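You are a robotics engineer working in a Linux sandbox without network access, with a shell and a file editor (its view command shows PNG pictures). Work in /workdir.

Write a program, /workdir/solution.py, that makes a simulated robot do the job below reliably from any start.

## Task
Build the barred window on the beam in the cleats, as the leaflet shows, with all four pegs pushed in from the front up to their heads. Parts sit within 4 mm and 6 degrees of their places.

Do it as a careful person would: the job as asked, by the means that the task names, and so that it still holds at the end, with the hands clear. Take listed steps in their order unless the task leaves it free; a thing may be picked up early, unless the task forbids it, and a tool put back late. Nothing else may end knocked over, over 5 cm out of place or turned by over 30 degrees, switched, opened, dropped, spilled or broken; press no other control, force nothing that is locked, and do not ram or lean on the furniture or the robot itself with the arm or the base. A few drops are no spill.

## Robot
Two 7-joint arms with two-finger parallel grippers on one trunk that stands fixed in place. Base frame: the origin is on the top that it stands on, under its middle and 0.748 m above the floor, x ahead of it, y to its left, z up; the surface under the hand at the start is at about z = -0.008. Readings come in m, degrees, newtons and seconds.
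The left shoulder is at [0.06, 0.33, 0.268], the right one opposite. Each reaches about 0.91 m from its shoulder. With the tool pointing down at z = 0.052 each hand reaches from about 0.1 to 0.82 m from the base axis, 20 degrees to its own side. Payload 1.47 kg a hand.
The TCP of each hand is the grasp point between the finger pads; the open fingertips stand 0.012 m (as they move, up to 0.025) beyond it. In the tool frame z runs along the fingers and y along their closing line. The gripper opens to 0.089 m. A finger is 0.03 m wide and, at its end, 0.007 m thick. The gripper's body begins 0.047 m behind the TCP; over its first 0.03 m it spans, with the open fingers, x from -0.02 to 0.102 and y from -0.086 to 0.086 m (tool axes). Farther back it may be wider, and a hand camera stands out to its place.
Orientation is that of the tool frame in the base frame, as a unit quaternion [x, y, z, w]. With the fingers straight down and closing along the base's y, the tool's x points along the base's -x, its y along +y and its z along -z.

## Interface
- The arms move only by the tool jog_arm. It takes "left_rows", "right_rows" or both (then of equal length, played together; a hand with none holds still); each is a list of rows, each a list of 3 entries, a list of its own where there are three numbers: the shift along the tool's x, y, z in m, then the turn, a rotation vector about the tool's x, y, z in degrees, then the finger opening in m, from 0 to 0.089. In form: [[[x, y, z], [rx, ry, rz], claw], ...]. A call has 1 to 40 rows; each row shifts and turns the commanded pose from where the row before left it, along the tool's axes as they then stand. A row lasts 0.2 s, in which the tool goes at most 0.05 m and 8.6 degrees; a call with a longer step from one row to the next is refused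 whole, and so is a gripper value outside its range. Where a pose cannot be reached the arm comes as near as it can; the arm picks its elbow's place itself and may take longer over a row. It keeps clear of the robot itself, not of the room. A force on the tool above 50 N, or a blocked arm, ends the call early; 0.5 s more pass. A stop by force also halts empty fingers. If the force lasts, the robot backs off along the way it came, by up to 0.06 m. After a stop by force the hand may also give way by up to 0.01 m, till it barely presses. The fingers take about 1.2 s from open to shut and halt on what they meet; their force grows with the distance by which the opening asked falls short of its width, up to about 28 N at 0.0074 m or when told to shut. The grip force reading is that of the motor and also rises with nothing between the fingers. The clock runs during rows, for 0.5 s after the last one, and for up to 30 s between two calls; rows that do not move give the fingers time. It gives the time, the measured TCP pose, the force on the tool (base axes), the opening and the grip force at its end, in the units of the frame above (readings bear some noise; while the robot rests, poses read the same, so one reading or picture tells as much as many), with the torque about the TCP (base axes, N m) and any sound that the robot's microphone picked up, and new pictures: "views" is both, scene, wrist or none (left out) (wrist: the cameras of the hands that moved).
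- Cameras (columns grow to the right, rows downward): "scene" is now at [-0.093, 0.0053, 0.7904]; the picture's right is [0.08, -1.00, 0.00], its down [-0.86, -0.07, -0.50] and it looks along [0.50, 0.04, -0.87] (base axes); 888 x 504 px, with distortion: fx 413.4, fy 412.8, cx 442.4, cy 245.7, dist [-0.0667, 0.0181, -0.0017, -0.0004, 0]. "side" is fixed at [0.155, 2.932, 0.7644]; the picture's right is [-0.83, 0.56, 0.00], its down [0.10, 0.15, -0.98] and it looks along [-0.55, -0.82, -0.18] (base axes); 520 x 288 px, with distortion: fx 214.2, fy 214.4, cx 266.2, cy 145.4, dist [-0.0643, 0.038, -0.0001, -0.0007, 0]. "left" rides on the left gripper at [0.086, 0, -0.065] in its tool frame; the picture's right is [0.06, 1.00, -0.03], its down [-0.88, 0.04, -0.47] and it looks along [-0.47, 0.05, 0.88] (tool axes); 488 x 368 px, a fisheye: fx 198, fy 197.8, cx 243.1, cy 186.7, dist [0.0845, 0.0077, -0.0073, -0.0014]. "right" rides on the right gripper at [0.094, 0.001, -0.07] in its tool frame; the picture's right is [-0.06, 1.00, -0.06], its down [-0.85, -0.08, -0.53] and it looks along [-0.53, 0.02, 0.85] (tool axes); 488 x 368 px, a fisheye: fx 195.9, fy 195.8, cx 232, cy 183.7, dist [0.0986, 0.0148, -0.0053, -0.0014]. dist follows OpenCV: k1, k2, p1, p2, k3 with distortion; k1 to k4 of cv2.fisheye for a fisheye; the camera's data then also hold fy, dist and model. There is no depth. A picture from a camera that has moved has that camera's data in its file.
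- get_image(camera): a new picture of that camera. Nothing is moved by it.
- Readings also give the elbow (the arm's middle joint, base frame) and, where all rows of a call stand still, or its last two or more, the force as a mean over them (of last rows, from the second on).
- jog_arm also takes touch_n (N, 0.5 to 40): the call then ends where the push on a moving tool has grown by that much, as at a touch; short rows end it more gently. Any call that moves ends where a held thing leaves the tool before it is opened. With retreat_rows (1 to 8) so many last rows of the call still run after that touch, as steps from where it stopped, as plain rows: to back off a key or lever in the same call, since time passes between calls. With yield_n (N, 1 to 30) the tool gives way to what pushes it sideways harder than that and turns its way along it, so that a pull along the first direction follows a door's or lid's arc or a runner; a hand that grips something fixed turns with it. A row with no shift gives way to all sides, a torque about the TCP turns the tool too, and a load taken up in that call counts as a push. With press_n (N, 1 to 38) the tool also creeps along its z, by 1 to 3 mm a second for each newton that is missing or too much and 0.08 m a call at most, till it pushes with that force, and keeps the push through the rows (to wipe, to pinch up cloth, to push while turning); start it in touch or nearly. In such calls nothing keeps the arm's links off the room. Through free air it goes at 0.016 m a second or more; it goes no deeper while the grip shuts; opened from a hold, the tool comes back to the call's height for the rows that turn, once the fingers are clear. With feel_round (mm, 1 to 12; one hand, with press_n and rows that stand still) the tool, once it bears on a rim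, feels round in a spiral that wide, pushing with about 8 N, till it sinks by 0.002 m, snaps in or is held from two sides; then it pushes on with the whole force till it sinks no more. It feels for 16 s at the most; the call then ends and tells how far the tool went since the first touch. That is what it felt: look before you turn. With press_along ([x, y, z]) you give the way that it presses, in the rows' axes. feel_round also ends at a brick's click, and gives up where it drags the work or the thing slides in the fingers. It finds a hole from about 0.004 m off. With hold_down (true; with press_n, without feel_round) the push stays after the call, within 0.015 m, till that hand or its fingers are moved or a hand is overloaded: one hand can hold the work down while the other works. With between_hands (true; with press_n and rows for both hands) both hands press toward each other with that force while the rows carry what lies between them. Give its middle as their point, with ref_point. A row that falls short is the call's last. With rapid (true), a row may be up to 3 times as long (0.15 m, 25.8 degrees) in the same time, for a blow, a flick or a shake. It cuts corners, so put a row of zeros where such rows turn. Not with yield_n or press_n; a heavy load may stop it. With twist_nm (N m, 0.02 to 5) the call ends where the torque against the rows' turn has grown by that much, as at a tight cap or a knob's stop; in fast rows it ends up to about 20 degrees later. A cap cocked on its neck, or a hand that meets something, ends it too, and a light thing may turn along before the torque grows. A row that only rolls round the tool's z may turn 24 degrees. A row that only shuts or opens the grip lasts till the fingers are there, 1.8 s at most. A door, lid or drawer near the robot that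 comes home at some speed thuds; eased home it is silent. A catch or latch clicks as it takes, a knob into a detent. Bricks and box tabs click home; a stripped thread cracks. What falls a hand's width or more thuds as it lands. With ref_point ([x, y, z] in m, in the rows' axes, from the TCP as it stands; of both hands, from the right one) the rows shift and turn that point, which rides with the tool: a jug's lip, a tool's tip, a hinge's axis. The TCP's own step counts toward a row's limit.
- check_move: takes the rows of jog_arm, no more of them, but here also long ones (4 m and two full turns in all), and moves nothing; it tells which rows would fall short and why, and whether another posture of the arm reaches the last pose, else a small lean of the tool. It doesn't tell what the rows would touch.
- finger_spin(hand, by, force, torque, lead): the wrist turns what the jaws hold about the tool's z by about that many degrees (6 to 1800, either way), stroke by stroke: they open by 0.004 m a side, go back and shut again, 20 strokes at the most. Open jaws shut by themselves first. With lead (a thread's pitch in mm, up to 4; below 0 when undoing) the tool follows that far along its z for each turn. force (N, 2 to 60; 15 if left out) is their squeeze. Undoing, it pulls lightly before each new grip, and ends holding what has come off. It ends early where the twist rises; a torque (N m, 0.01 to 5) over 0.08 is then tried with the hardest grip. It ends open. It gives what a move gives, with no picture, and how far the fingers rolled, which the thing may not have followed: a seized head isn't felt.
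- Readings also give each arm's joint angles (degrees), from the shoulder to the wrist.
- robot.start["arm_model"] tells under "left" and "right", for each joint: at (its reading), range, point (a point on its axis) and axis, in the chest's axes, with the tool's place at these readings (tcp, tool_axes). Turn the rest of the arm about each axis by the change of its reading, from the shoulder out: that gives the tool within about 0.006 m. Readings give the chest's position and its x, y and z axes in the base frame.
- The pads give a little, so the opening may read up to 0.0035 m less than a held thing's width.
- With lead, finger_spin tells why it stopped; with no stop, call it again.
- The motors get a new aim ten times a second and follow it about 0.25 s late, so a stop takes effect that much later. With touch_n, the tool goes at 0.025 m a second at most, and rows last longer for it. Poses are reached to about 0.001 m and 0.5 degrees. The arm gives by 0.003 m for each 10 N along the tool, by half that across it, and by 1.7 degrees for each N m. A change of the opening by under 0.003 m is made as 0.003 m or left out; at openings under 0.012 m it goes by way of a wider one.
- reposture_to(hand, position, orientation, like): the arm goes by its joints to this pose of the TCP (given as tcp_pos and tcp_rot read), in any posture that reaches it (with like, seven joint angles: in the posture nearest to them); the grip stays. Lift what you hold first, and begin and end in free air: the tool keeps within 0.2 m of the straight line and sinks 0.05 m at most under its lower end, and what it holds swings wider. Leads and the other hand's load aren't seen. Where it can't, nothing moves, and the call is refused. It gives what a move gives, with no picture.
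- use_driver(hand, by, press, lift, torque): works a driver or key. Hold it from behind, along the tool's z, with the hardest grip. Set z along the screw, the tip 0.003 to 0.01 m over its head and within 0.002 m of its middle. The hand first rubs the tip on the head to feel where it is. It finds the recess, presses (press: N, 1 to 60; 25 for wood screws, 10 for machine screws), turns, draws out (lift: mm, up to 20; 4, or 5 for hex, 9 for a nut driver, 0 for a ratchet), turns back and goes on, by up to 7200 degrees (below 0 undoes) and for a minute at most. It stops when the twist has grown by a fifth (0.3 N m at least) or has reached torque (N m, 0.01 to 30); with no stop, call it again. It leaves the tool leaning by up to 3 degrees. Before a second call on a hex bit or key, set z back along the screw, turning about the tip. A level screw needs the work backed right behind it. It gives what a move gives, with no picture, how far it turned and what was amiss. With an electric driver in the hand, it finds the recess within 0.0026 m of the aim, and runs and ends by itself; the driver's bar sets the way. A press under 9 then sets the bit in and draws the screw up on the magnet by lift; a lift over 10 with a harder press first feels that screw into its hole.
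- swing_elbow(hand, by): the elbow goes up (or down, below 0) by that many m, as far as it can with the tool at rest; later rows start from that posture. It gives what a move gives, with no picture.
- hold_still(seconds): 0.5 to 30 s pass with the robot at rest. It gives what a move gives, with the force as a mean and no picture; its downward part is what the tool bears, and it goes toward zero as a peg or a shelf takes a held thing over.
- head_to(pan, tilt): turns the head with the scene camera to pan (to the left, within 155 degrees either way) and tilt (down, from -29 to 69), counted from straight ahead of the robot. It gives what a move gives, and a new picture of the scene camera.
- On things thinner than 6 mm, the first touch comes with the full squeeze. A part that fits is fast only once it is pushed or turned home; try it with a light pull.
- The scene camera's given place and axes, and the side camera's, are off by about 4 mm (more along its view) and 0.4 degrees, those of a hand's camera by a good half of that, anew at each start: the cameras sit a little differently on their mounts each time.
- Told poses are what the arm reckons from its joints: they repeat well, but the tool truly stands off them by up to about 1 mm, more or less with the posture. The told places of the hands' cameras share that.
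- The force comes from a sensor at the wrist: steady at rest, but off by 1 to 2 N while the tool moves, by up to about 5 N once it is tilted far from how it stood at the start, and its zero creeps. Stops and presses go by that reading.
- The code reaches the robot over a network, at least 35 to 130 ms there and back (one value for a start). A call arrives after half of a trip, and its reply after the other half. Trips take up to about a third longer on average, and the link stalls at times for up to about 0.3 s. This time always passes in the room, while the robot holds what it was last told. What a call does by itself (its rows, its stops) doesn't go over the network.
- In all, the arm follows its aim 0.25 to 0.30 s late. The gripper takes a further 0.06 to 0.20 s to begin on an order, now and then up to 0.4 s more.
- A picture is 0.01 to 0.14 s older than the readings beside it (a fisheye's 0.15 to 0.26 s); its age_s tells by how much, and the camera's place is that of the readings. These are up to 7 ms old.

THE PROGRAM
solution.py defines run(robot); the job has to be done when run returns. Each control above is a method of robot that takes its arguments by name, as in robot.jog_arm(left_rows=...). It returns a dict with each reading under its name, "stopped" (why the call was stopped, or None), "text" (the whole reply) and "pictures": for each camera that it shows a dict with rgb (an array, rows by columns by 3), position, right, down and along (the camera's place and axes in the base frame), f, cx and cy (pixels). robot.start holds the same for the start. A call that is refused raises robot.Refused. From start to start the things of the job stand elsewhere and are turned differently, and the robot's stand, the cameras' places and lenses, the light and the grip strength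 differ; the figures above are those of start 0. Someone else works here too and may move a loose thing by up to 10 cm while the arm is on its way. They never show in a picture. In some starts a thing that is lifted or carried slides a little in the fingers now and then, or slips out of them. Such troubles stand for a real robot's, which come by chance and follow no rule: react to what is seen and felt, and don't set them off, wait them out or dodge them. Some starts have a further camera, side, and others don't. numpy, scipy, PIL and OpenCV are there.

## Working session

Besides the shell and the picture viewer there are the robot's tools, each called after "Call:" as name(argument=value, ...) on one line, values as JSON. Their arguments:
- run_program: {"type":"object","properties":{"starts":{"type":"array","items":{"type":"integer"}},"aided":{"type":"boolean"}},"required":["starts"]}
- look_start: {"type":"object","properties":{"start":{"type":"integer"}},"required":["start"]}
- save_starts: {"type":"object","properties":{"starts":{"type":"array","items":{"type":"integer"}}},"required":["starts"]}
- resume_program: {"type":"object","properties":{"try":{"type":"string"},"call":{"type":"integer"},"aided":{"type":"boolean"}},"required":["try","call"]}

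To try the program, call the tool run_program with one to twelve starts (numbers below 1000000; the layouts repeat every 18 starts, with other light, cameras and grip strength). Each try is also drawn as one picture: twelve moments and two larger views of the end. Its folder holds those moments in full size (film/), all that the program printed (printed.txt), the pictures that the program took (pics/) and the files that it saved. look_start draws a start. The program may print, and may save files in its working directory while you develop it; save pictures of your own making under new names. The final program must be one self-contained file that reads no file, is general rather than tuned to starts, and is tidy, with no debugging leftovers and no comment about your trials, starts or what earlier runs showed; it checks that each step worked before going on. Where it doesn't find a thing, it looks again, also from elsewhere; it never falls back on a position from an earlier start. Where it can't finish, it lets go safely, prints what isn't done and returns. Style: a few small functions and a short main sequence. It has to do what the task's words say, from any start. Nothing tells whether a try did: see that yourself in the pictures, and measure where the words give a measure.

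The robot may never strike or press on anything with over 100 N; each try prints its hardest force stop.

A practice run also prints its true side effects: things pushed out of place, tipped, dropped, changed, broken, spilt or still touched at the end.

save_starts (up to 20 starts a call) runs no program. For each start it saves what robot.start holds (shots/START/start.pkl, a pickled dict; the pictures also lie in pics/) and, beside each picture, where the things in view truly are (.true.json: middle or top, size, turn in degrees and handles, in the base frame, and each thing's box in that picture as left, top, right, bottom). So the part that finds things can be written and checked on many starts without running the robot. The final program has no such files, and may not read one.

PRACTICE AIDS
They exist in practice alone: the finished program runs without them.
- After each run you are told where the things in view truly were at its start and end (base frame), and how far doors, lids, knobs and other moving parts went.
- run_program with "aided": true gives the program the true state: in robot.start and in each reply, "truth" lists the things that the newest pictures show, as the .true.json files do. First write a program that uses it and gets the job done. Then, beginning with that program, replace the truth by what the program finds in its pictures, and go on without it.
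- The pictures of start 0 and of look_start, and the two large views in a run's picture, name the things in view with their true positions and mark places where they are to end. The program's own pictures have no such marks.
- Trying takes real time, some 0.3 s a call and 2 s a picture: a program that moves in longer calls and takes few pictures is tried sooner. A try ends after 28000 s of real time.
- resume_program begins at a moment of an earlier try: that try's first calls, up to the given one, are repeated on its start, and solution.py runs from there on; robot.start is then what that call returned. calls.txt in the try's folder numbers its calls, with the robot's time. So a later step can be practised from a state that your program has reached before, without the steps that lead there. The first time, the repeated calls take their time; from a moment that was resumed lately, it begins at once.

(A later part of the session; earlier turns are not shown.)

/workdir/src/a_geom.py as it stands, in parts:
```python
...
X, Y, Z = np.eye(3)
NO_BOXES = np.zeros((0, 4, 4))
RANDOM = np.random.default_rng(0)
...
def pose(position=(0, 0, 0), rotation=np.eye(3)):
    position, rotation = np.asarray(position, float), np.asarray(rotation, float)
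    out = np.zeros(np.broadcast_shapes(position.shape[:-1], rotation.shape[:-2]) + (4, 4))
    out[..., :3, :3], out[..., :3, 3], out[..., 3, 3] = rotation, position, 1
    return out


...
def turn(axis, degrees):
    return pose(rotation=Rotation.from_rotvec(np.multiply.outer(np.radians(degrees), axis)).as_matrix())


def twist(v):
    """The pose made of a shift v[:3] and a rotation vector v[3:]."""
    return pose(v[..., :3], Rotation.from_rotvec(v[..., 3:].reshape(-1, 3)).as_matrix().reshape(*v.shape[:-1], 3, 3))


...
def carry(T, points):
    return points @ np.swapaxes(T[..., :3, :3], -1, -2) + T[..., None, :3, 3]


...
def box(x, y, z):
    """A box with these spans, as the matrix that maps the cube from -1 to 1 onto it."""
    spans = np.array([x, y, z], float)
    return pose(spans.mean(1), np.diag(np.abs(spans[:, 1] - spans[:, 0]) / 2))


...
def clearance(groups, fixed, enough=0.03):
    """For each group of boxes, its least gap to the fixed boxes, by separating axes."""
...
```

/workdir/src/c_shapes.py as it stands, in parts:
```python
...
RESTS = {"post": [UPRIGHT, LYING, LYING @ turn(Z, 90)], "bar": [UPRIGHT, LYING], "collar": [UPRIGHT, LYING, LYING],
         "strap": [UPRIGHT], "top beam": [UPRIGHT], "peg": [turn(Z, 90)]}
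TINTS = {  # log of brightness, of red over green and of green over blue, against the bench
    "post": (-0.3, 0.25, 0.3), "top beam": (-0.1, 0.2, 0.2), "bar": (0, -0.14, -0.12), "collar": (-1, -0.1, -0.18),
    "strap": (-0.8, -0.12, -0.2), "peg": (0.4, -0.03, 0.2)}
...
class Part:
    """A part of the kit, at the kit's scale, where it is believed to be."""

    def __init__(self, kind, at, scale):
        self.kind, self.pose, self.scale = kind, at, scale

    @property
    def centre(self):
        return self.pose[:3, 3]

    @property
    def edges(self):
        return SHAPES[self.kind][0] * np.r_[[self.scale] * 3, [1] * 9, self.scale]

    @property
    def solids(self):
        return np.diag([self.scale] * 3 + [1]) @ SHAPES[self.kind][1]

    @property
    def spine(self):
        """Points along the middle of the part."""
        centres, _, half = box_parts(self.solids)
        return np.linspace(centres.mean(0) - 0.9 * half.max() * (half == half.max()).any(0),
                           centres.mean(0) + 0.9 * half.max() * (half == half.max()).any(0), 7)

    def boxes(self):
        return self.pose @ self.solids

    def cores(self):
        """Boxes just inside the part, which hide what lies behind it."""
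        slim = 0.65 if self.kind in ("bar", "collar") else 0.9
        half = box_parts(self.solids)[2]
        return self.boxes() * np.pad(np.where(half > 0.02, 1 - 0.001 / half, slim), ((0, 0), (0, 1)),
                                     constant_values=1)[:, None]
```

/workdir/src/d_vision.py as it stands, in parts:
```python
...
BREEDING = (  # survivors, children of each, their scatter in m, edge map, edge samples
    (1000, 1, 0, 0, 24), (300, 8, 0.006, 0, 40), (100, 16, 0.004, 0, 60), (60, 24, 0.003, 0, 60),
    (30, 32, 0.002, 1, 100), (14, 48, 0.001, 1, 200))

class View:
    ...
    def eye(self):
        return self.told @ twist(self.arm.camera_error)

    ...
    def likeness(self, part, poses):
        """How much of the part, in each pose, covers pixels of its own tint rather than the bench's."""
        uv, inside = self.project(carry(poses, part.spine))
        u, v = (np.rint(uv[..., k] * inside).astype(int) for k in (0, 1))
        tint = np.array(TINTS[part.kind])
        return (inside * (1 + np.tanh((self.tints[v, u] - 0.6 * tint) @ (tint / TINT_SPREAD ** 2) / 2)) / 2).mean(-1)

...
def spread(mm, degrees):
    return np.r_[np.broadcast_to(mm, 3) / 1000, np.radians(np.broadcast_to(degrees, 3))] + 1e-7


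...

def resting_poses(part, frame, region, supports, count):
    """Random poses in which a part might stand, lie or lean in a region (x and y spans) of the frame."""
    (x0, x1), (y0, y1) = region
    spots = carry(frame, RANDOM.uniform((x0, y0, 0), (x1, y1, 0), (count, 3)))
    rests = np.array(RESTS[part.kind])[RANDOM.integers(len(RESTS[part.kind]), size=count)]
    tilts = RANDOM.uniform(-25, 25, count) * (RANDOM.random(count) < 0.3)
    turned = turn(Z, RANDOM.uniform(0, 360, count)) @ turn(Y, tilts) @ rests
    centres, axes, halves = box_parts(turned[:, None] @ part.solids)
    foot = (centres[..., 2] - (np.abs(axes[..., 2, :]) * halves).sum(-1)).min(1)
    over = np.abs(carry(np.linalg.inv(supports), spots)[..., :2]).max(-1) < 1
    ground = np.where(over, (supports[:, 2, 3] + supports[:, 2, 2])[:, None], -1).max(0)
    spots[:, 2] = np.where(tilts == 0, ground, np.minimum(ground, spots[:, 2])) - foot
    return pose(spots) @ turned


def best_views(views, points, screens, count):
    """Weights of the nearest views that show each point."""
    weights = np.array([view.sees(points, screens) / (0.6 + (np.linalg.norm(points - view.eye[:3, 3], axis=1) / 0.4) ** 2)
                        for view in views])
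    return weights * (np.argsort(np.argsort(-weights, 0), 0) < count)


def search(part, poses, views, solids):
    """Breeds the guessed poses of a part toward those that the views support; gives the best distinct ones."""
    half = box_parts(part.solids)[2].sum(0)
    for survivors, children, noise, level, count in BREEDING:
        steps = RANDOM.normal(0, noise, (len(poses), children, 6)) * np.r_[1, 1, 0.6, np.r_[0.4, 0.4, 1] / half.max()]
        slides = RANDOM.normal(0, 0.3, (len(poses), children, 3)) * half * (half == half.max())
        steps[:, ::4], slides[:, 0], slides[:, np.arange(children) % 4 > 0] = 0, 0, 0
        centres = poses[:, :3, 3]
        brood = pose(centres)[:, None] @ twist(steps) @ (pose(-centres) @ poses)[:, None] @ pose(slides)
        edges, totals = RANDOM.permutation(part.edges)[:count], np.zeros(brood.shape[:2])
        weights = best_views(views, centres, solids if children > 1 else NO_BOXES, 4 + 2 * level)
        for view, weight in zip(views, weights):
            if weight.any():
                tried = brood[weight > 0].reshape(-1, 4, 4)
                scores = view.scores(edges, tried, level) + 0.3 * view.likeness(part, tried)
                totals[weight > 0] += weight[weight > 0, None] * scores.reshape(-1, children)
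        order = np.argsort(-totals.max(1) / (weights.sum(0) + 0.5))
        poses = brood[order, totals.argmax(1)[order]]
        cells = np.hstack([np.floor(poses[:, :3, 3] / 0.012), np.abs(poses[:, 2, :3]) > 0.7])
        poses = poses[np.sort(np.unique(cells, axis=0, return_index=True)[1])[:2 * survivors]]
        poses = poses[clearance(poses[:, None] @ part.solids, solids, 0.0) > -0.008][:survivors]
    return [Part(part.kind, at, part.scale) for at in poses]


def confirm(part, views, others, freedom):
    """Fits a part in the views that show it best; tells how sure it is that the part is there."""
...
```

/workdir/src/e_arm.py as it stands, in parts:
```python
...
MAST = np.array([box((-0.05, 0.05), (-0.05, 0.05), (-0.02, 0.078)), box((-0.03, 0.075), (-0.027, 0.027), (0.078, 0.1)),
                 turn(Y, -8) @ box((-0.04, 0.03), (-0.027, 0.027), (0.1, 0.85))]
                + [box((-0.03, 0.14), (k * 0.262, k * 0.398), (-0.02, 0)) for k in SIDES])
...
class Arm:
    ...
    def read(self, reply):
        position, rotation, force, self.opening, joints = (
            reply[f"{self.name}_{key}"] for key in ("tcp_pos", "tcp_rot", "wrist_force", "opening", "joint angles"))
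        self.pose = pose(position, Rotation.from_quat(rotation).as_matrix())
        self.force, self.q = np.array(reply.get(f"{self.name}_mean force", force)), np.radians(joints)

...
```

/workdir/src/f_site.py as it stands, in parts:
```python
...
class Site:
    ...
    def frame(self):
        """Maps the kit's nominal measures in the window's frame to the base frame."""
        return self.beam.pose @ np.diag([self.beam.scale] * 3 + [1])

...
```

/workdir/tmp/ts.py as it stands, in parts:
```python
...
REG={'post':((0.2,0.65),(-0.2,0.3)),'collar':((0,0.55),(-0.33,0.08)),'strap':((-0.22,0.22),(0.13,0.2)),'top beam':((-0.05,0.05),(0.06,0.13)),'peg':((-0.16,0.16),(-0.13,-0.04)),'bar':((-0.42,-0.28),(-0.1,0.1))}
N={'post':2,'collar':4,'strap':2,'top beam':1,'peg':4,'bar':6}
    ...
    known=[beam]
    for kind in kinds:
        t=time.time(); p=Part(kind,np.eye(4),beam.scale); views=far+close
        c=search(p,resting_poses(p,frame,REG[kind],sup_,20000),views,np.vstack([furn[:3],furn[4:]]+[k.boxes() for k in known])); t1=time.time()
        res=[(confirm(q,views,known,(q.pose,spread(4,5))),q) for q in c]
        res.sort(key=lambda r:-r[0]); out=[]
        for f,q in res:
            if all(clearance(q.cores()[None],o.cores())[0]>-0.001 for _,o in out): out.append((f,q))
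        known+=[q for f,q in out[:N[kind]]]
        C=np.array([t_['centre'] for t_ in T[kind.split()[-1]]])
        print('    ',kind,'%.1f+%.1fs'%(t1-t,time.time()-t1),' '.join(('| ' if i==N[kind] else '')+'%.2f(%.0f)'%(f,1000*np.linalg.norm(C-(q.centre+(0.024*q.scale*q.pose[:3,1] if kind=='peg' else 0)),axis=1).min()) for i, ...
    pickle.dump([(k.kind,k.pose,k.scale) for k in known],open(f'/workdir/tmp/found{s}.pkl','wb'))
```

View /workdir/tmp/m.png

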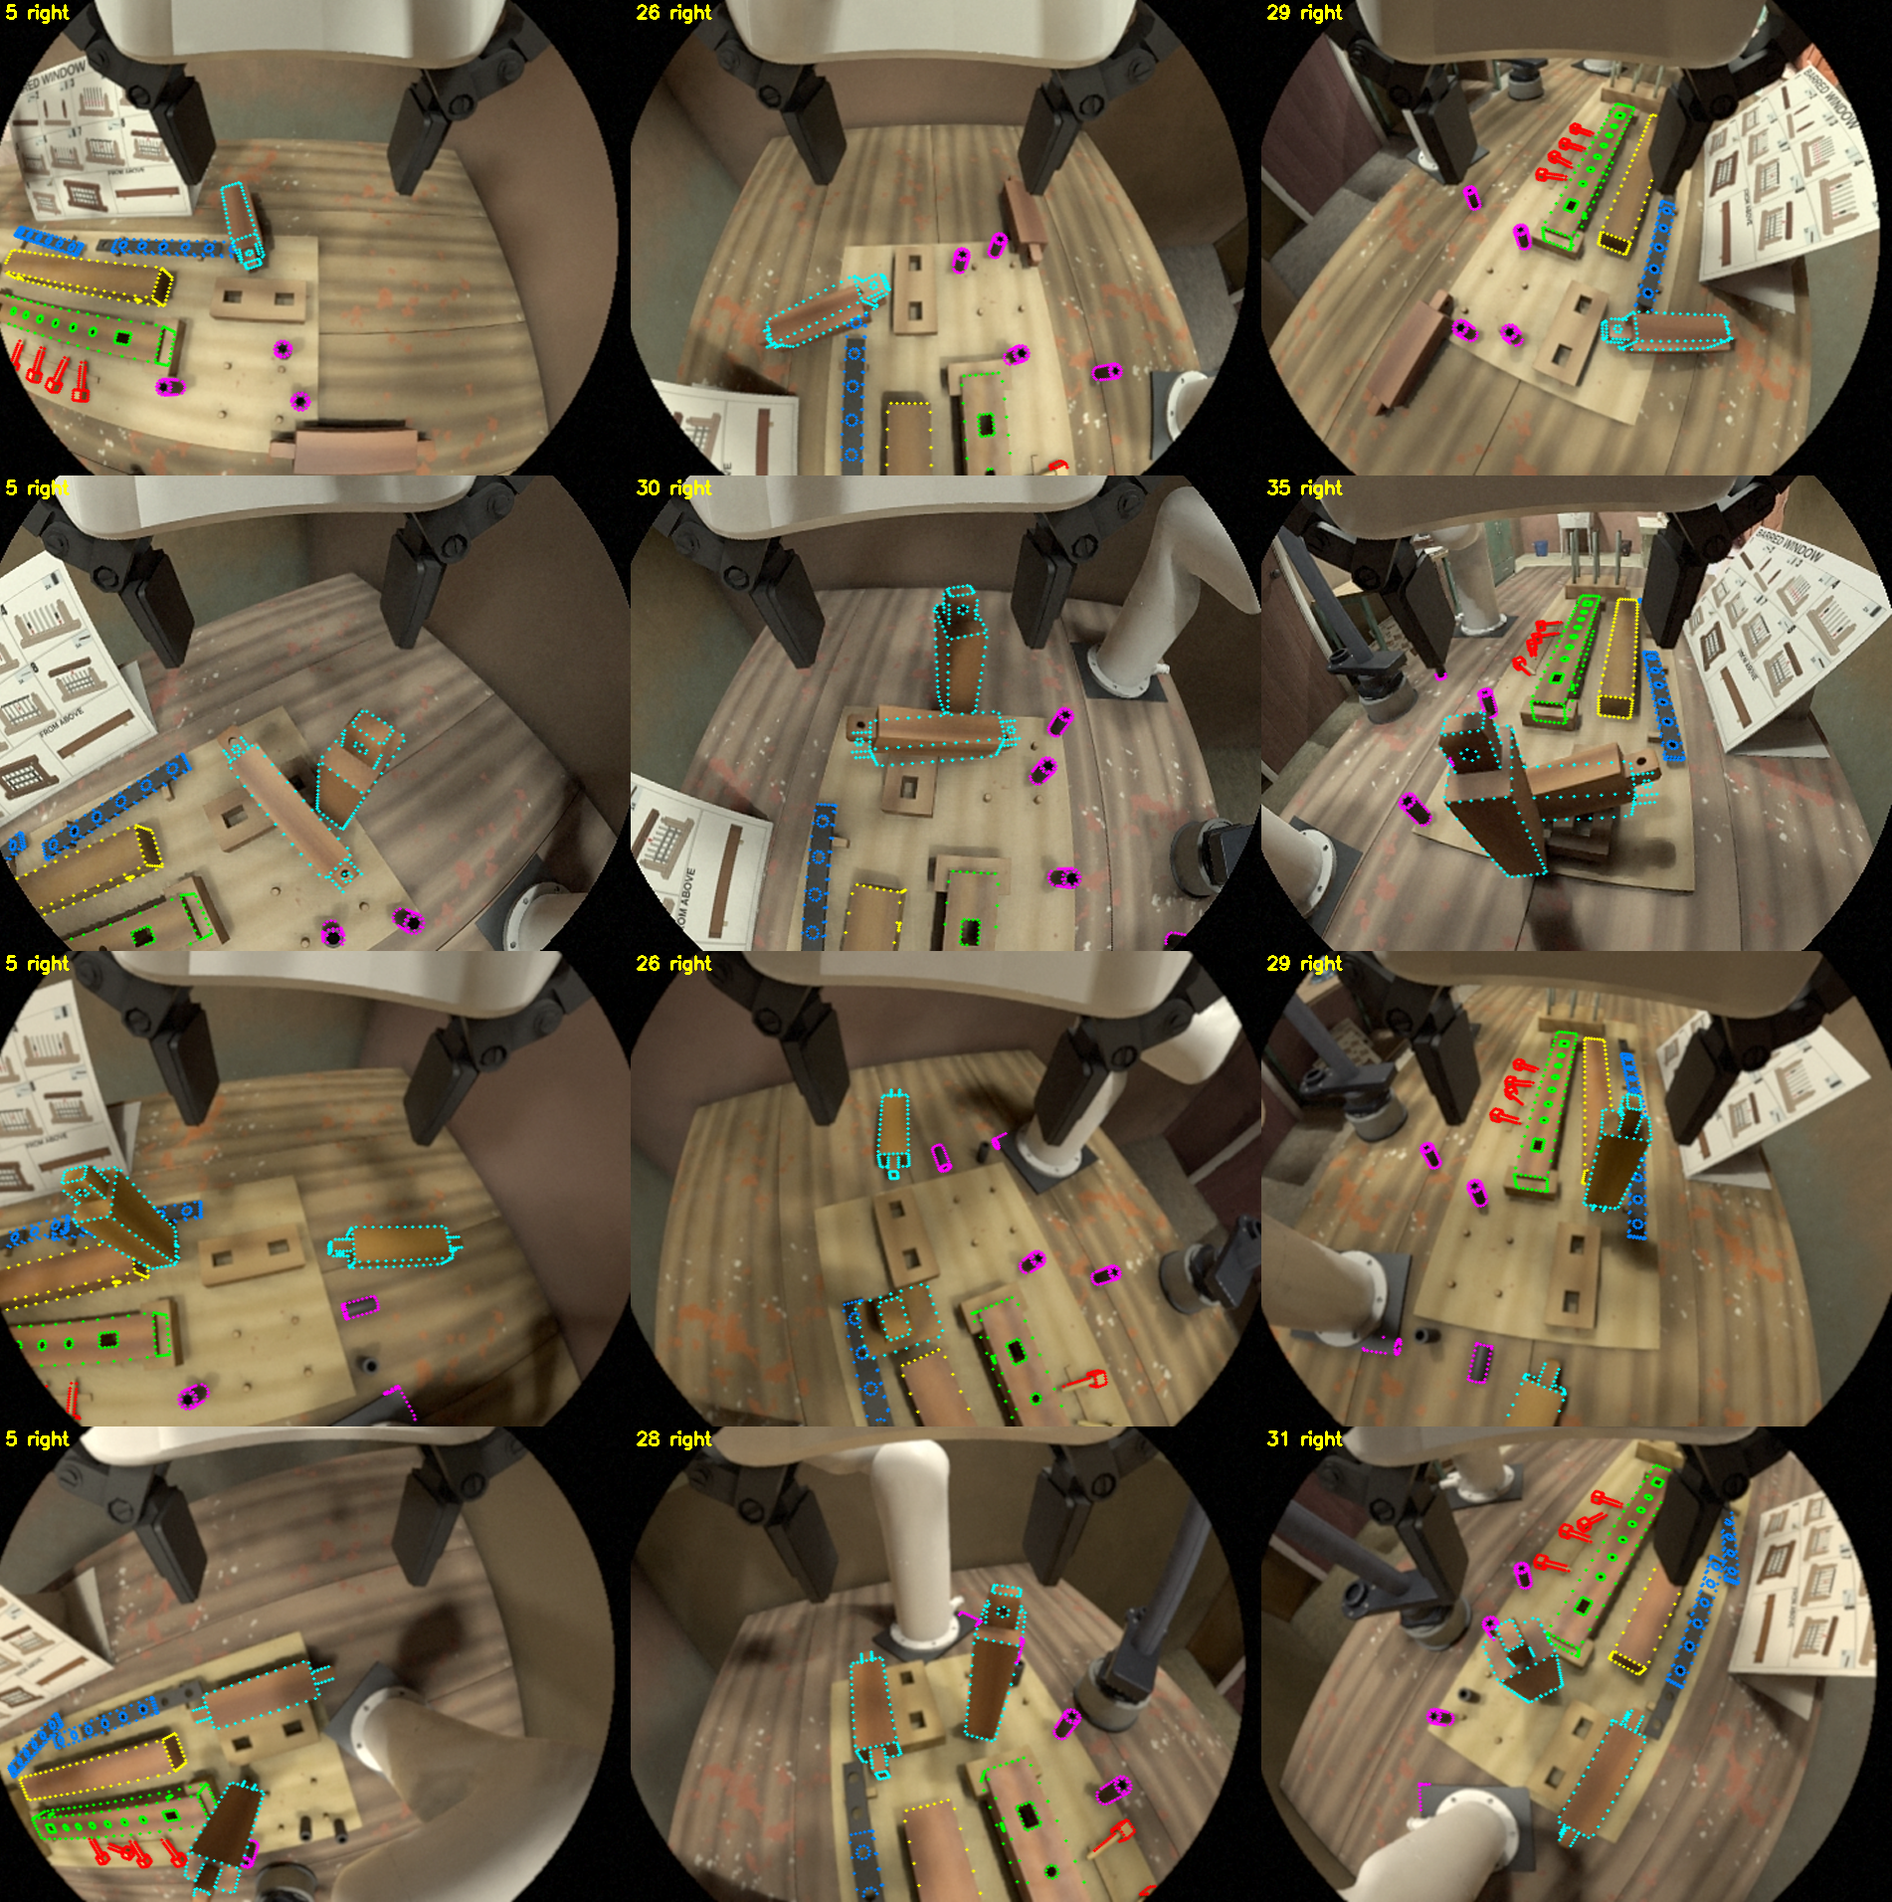

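```bash
cd /workdir && python - <<'EOF'
s=open('src/d_vision.py').read()
a=s.index('def search('); b=s.index('        edges, totals = RANDOM')
s=s[:a]+'''def search(part, poses, views, solids):
    """Breeds the guessed poses of a part toward those that the views support; gives the best distinct ones."""
    extent = np.abs(carry(part.solids, np.vstack([np.eye(3), -np.eye(3)]))).max((0, 1))
    scatter = np.r_[1 + 30 * extent, 1 / np.sqrt((extent ** 2).sum() - extent ** 2)]
    for survivors, children, noise, level, count in BREEDING:
        shape = len(poses), children, 6
        steps = RANDOM.normal(0, noise, shape) * scatter * (RANDOM.random(shape) < 0.4)
        steps[:, 0] = 0
        centres, brood = poses[:, :3, 3], poses[:, None] @ twist(steps)
'''+s[b:]
s=s.replace("np.floor(poses[:, :3, 3] / 0.012)","np.floor(poses[:, :3, 3] / (0.01 + extent.max() / 10))")
s=s.replace('''    (1000, 1, 0, 0, 24), (300, 8, 0.006, 0, 40), (100, 16, 0.004, 0, 60), (60, 24, 0.003, 0, 60),
    (30, 32, 0.002, 1, 100), (14, 48, 0.001, 1, 200))''','''    (1000, 1, 0, 0, 24), (300, 10, 0.008, 0, 40), (120, 20, 0.007, 0, 60), (60, 30, 0.006, 0, 80),
    (30, 40, 0.005, 0, 100), (20, 50, 0.003, 0, 150), (10, 60, 0.0015, 1, 300))''')
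s=s.replace("> -0.008][:survivors]","> -0.002 - 2 * noise][:survivors]")
open('src/d_vision.py','w').write(s)
s=open('src/c_shapes.py').read()
s=s.replace('"post": (-0.3, 0.25, 0.3), "top beam": (-0.1, 0.2, 0.2)','"post": (-0.2, 0.2, 0.15), "top beam": (-0.1, 0.17, 0.15)')
open('src/c_shapes.py','w').write(s)
s=open('tmp/ts.py').read()
a=s.index('    for kind in kinds:')
s=s[:a]+'''    for kind in kinds:
        t=time.time(); p=Part(kind,np.eye(4),beam.scale); views=far+close; out=[]
        for n in range(N[kind]+1):
            solids=np.vstack([MAST,furn[:3],furn[4:]]+[k.boxes() for k in known])
            c=search(p,resting_poses(p,frame,REG[kind],sup_,20000),views,solids)
            res=[(confirm(q,views,known,(q.pose,spread(4,5))),q) for q in c]
            res=[r for r in res if clearance(r[1].cores()[None],solids)[0]>-0.003]
            if not res: break
            out.append(max(res,key=lambda r:r[0]))
            if n<N[kind]: known.append(out[-1][1])
        C=np.array([t_['centre'] for t_ in T[kind.split()[-1]]])
        print('    ',kind,'%.1fs'%(time.time()-t),' '.join(('| ' if i==N[kind] else '')+'%.2f(%.0f)'%(f,1000*np.linalg.norm(C-(q.centre+(0.024*q.scale*q.pose[:3,1] if kind=='peg' else 0)),axis=1).min()) for i,(f,q) in enumerate(out[:N[kind]+2])),end='\\n' if kind in('strap','peg') else '')
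    pickle.dump([(k.kind,k.pose,k.scale) for k in known],open(f'/workdir/tmp/found{s}.pkl','wb'))
'''
open('tmp/ts.py','w').write(s)
EOF
cat > tmp/ts.sh <<'EOF'
export OMP_NUM_THREADS=1 OPENBLAS_NUM_THREADS=1; K=${1:-"top beam,post,strap,collar,peg"}; (python tmp/ts.py "$K" 1 16 14 20 3 > tmp/o1 2>&1 & python tmp/ts.py "$K" 23 6 26 33 17 > tmp/o2 2>&1; wait); cat tmp/o1 tmp/o2 | sed 's/ sup .*//'
EOF
sh tmp/ts.sh
```

```text
1
     top beam 1.7s 0.83(1)     post 3.9s 0.33(17) 0.83(2) | 0.18(212)     strap 2.8s 0.36(83) 0.29(43) | 0.25(137)
     collar 6.8s 0.76(2) 0.75(1) 0.73(1) 0.64(1) | 0.43(121)     peg 5.9s 0.62(1) 0.59(125) 0.54(65) 0.50(188) | 0.22(100)
16
     top beam 1.6s 0.82(1) | 0.15(46)     post 4.0s 0.80(1) 0.39(8) | 0.09(265)     strap 2.8s 0.42(10) 0.68(1) | 0.26(100)
     collar 6.7s 0.72(1) 0.67(2) 0.63(1) 0.58(3) | 0.24(101)     peg 6.2s 0.55(63) 0.60(1) 0.51(122) 0.52(187) | 0.16(55)
14
     top beam 1.4s 0.43(34)     post 4.2s 0.71(0) 0.22(21) | 0.12(84)     strap 3.1s 0.70(1) 0.26(39) | 0.20(44)
     collar 6.8s 0.68(2) 0.62(2) 0.57(0) 0.42(101) | 0.39(6)     peg 6.1s 0.59(170) 0.56(1) 0.55(120) 0.54(65) | 0.15(98)
20
     top beam 1.9s 0.64(1) | 0.17(76)     post 4.2s 0.36(17) 0.58(2) | 0.18(70)     strap 3.1s 0.58(1) 0.28(121) | 0.24(25)
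     collar 7.4s 0.68(1) 0.67(1) 0.64(0) 0.60(1) | 0.34(102)     peg 6.1s 0.61(118) 0.58(165) 0.56(1) 0.57(63) | 0.20(97)
3
     top beam 1.6s 0.70(2) | 0.11(49)     post 4.3s 0.73(1) 0.75(1) | 0.13(148)     strap 3.1s 0.43(82) 0.32(9) | 0.26(42)
     collar 6.6s 0.68(3) 0.62(1) 0.61(1) 0.59(1) | 0.41(163)     peg 5.4s 0.61(177) 0.60(2) 0.60(64) 0.53(126) | 0.16(24)
17
     top beam 1.7s 0.56(14)     post 4.1s 0.86(2) 0.83(1) | 0.17(83)     strap 3.0s 0.74(0) 0.28(122) | 0.18(140)
     collar 7.0s 0.75(3) 0.70(1) 0.67(1) 0.67(2) | 0.42(183)     peg 6.0s 0.62(2) 0.62(52) 0.59(1) 0.56(116) | 0.19(60)
23
     top beam 1.5s 0.85(1)     post 3.8s 0.88(2) 0.29(21) | 0.17(208)     strap 3.1s 0.51(82) 0.27(136) | 0.24(135)
     collar 6.6s 0.75(2) 0.75(1) 0.74(1) 0.65(2) | 0.34(109)     peg 5.9s 0.61(2) 0.54(48) 0.50(109) 0.49(164) | 0.19(154)
26
     top beam 1.5s 0.77(0)     post 4.3s 0.70(1) 0.77(2) | 0.21(321)     strap 3.1s 0.71(1) 0.21(87) | 0.69(1)
     collar 6.7s 0.77(1) 0.78(1) 0.79(2) 0.75(1) | 0.56(119)     peg 6.1s 0.54(124) 0.54(1) 0.47(59) 0.41(189) | 0.24(163)
33
     top beam 1.4s 0.68(1)     post 4.2s 0.79(1) 0.33(4) | 0.20(208)     strap 3.2s 0.72(1) 0.24(144) | 0.23(104)
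     collar 7.0s 0.66(1) 0.68(1) 0.65(1) 0.63(1) | 0.40(54)     peg 6.2s 0.55(61) 0.53(164) 0.53(0) 0.53(107) | 0.18(93)
6
     top beam 1.4s 0.17(78)     post 4.1s 0.67(1) 0.85(2) | 0.16(153)     strap 2.7s 0.53(41) 0.38(83) | 0.38(11)
     collar 6.5s 0.70(1) 0.65(1) 0.63(3) 0.54(2) | 0.33(214)     peg 5.6s 0.64(2) 0.61(114) 0.55(63) 0.27(189) | 0.18(41)
```

```bash
cd /workdir && python - <<'EOF'
s=open('src/d_vision.py').read()
a=s.index('def resting_poses('); b=s.index('def best_views(')
s=s[:a]+'''def ground(points, solids):
    """The height of the topmost low thing under each point."""
    heights, corners = np.full((1000, 1000), -1, np.float32), carry(solids, CORNERS)
    for solid in sorted(corners[corners[..., 2].max(1) < 0.07], key=lambda solid: solid[:, 2].max()):
        cv2.fillConvexPoly(heights, cv2.convexHull(np.int32(solid[:, :2] * 400 + 500)), solid[:, 2].max())
    cells = np.clip(np.int32(points * 400 + 500), 0, 999)
    return heights[cells[..., 1], cells[..., 0]]


def resting_poses(part, spots, solids):
    """Random poses in which a part might stand, lie or lean over these spots."""
    rests = RANDOM.choice(RESTS[part.kind], len(spots))
    tilts = RANDOM.uniform(-25, 25, len(spots)) * RANDOM.choice([0, 0, 0.25, 1], len(spots))
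    poses = pose(spots * (1, 1, 0)) @ turn(Z, RANDOM.uniform(0, 360, len(spots))) @ turn(Y, tilts) @ rests
    spine, foot = carry(poses, part.spine(21)), carry(poses, part.corners)[..., 2].min(1)
    poses[:, 2, 3] = (ground(spine, solids) - spine[..., 2]).max(1) + spine[..., 2].min(1) - foot
    return poses


'''+s[b:]
s=s.replace("carry(poses, part.spine))","carry(poses, part.spine(9)))")
s=s.replace("np.abs(carry(part.solids, np.vstack([np.eye(3), -np.eye(3)]))).max((0, 1))","part.corners.max(0)")
s=s.replace("> -0.002 - 2 * noise]","> -0.004 - noise]")
open('src/d_vision.py','w').write(s)
s=open('src/c_shapes.py').read()
a=s.index('    @property\n    def spine'); b=s.index('    def boxes(self)')
s=s[:a]+'''    @property
    def corners(self):
        return carry(self.solids, CORNERS).reshape(-1, 3)

    def spine(self, count):
        """Points along the middle of the part."""
        spans = np.ptp(self.corners, axis=0)
        return np.linspace(self.corners.min(0), self.corners.max(0), 2 * count + 1)[1::2] * (spans == spans.max())

'''+s[b:]
open('src/c_shapes.py','w').write(s)
s=open('src/a_geom.py').read().replace('NO_BOXES =','CORNERS = np.array(list(product((-1.0, 1.0), repeat=3)))\nNO_BOXES ='); open('src/a_geom.py','w').write(s)
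s=open('tmp/ts.py').read().replace("resting_poses(p,frame,REG[kind],sup_,20000)","resting_poses(p,carry(frame@box(*REG[kind],(0,0)),RANDOM.uniform(-1,1,(20000,3))),solids)"); open('tmp/ts.py','w').write(s)
EOF
sh tmp/ts.sh
```

```text
1
     top beam 2.0s 0.84(1) | 0.24(56)     post 3.9s 0.82(2) 0.81(2) | 0.22(56)     strap 3.5s 0.73(1) 0.71(1) | 0.34(26)
     collar 6.5s 0.76(1) 0.76(2) 0.76(2) 0.68(1) | 0.37(182)     peg 6.4s 0.60(1) 0.60(125) 0.58(190) 0.54(65) | 0.28(231)
16
     top beam 1.9s 0.85(0) | 0.22(45)     post 3.6s 0.80(1) 0.77(2) | 0.15(208)     strap 3.0s 0.69(2) 0.66(1) | 0.27(32)
     collar 6.2s 0.69(1) 0.63(1) 0.64(2) 0.61(4) | 0.34(107)     peg 6.5s 0.60(1) 0.53(63) 0.53(187) 0.52(122) | 0.23(182)
14
     top beam 2.0s 0.74(0) | 0.13(83)     post 3.8s 0.71(0) 0.23(20) | 0.26(35)     strap 3.6s 0.69(1) 0.69(1) | 0.48(5)
     collar 7.1s 0.61(2) 0.55(1) 0.54(1) 0.27(101) | 0.50(196)     peg 6.6s 0.55(1) 0.56(170) 0.53(119) 0.53(64) | 0.23(141)
20
     top beam 1.9s 0.58(1) | 0.21(80)     post 4.9s 0.70(2) 0.28(17) | 0.20(125)     strap 3.4s 0.63(1) 0.63(1) | 0.41(22)
     collar 7.4s 0.69(1) 0.67(1) 0.64(0) 0.63(1) | 0.44(110)     peg 7.1s 0.57(165) 0.59(118) 0.56(0) 0.41(62) | 0.24(118)
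3
     top beam 1.6s 0.70(2) | 0.17(84)     post 4.1s 0.72(1) 0.75(1) | 0.20(45)     strap 3.3s 0.53(2) 0.49(1) | 0.30(37)
     collar 6.6s 0.66(3) 0.62(1) 0.61(1) 0.61(1) | 0.34(168)     peg 6.9s 0.58(177) 0.56(63) 0.60(2) 0.53(127) | 0.24(44)
17
     top beam 2.3s 0.67(1) | 0.19(46)     post 3.8s 0.85(2) 0.29(29) | 0.19(83)     strap 3.2s 0.72(0) 0.72(0) | 0.29(39)
     collar 6.5s 0.76(3) 0.71(0) 0.67(1) 0.64(1) | 0.37(190)     peg 6.3s 0.66(1) 0.57(1) 0.56(116) 0.61(52) | 0.20(84)
23
     top beam 1.7s 0.82(1) | 0.13(79)     post 3.8s 0.85(1) 0.72(1) | 0.24(51)     strap 3.2s 0.76(1) 0.73(0) | 0.39(88)
     collar 6.2s 0.75(1) 0.72(2) 0.75(1) 0.68(2) | 0.30(113)     peg 6.6s 0.60(2) 0.48(163) 0.52(48) 0.47(109) | 0.32(111)
26
     top beam 1.7s 0.16(90) | 0.73(0)     post 3.9s 0.68(1) 0.39(7) | 0.24(333)     strap 3.1s 0.74(1) 0.72(1) | 0.25(55)
     collar 7.0s 0.80(1) 0.77(2) 0.78(2) 0.73(1) | 0.50(237)     peg 6.4s 0.54(1) 0.54(124) 0.44(60) 0.41(189) | 0.19(158)
33
     top beam 2.2s 0.20(18) | 0.23(201)     post 4.6s 0.76(0) 0.69(0) | 0.22(54)     strap 3.2s 0.64(1) 0.67(1) | 0.20(62)
     collar 5.9s 0.69(1) 0.67(1) 0.62(1) 0.60(1) | 0.45(208)     peg 6.7s 0.52(1) 0.53(60) 0.52(164) 0.52(107) | 0.23(14)
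6
     top beam 1.7s 0.70(1) | 0.24(48)     post 4.2s 0.47(9) 0.82(2) | 0.23(78)     strap 3.8s 0.72(2) 0.62(1) | 0.28(15)
     collar 6.5s 0.70(1) 0.64(1) 0.63(3) 0.55(2) | 0.42(107)     peg 6.7s 0.61(114) 0.62(2) 0.55(63) 0.54(190) | 0.29(21)
```

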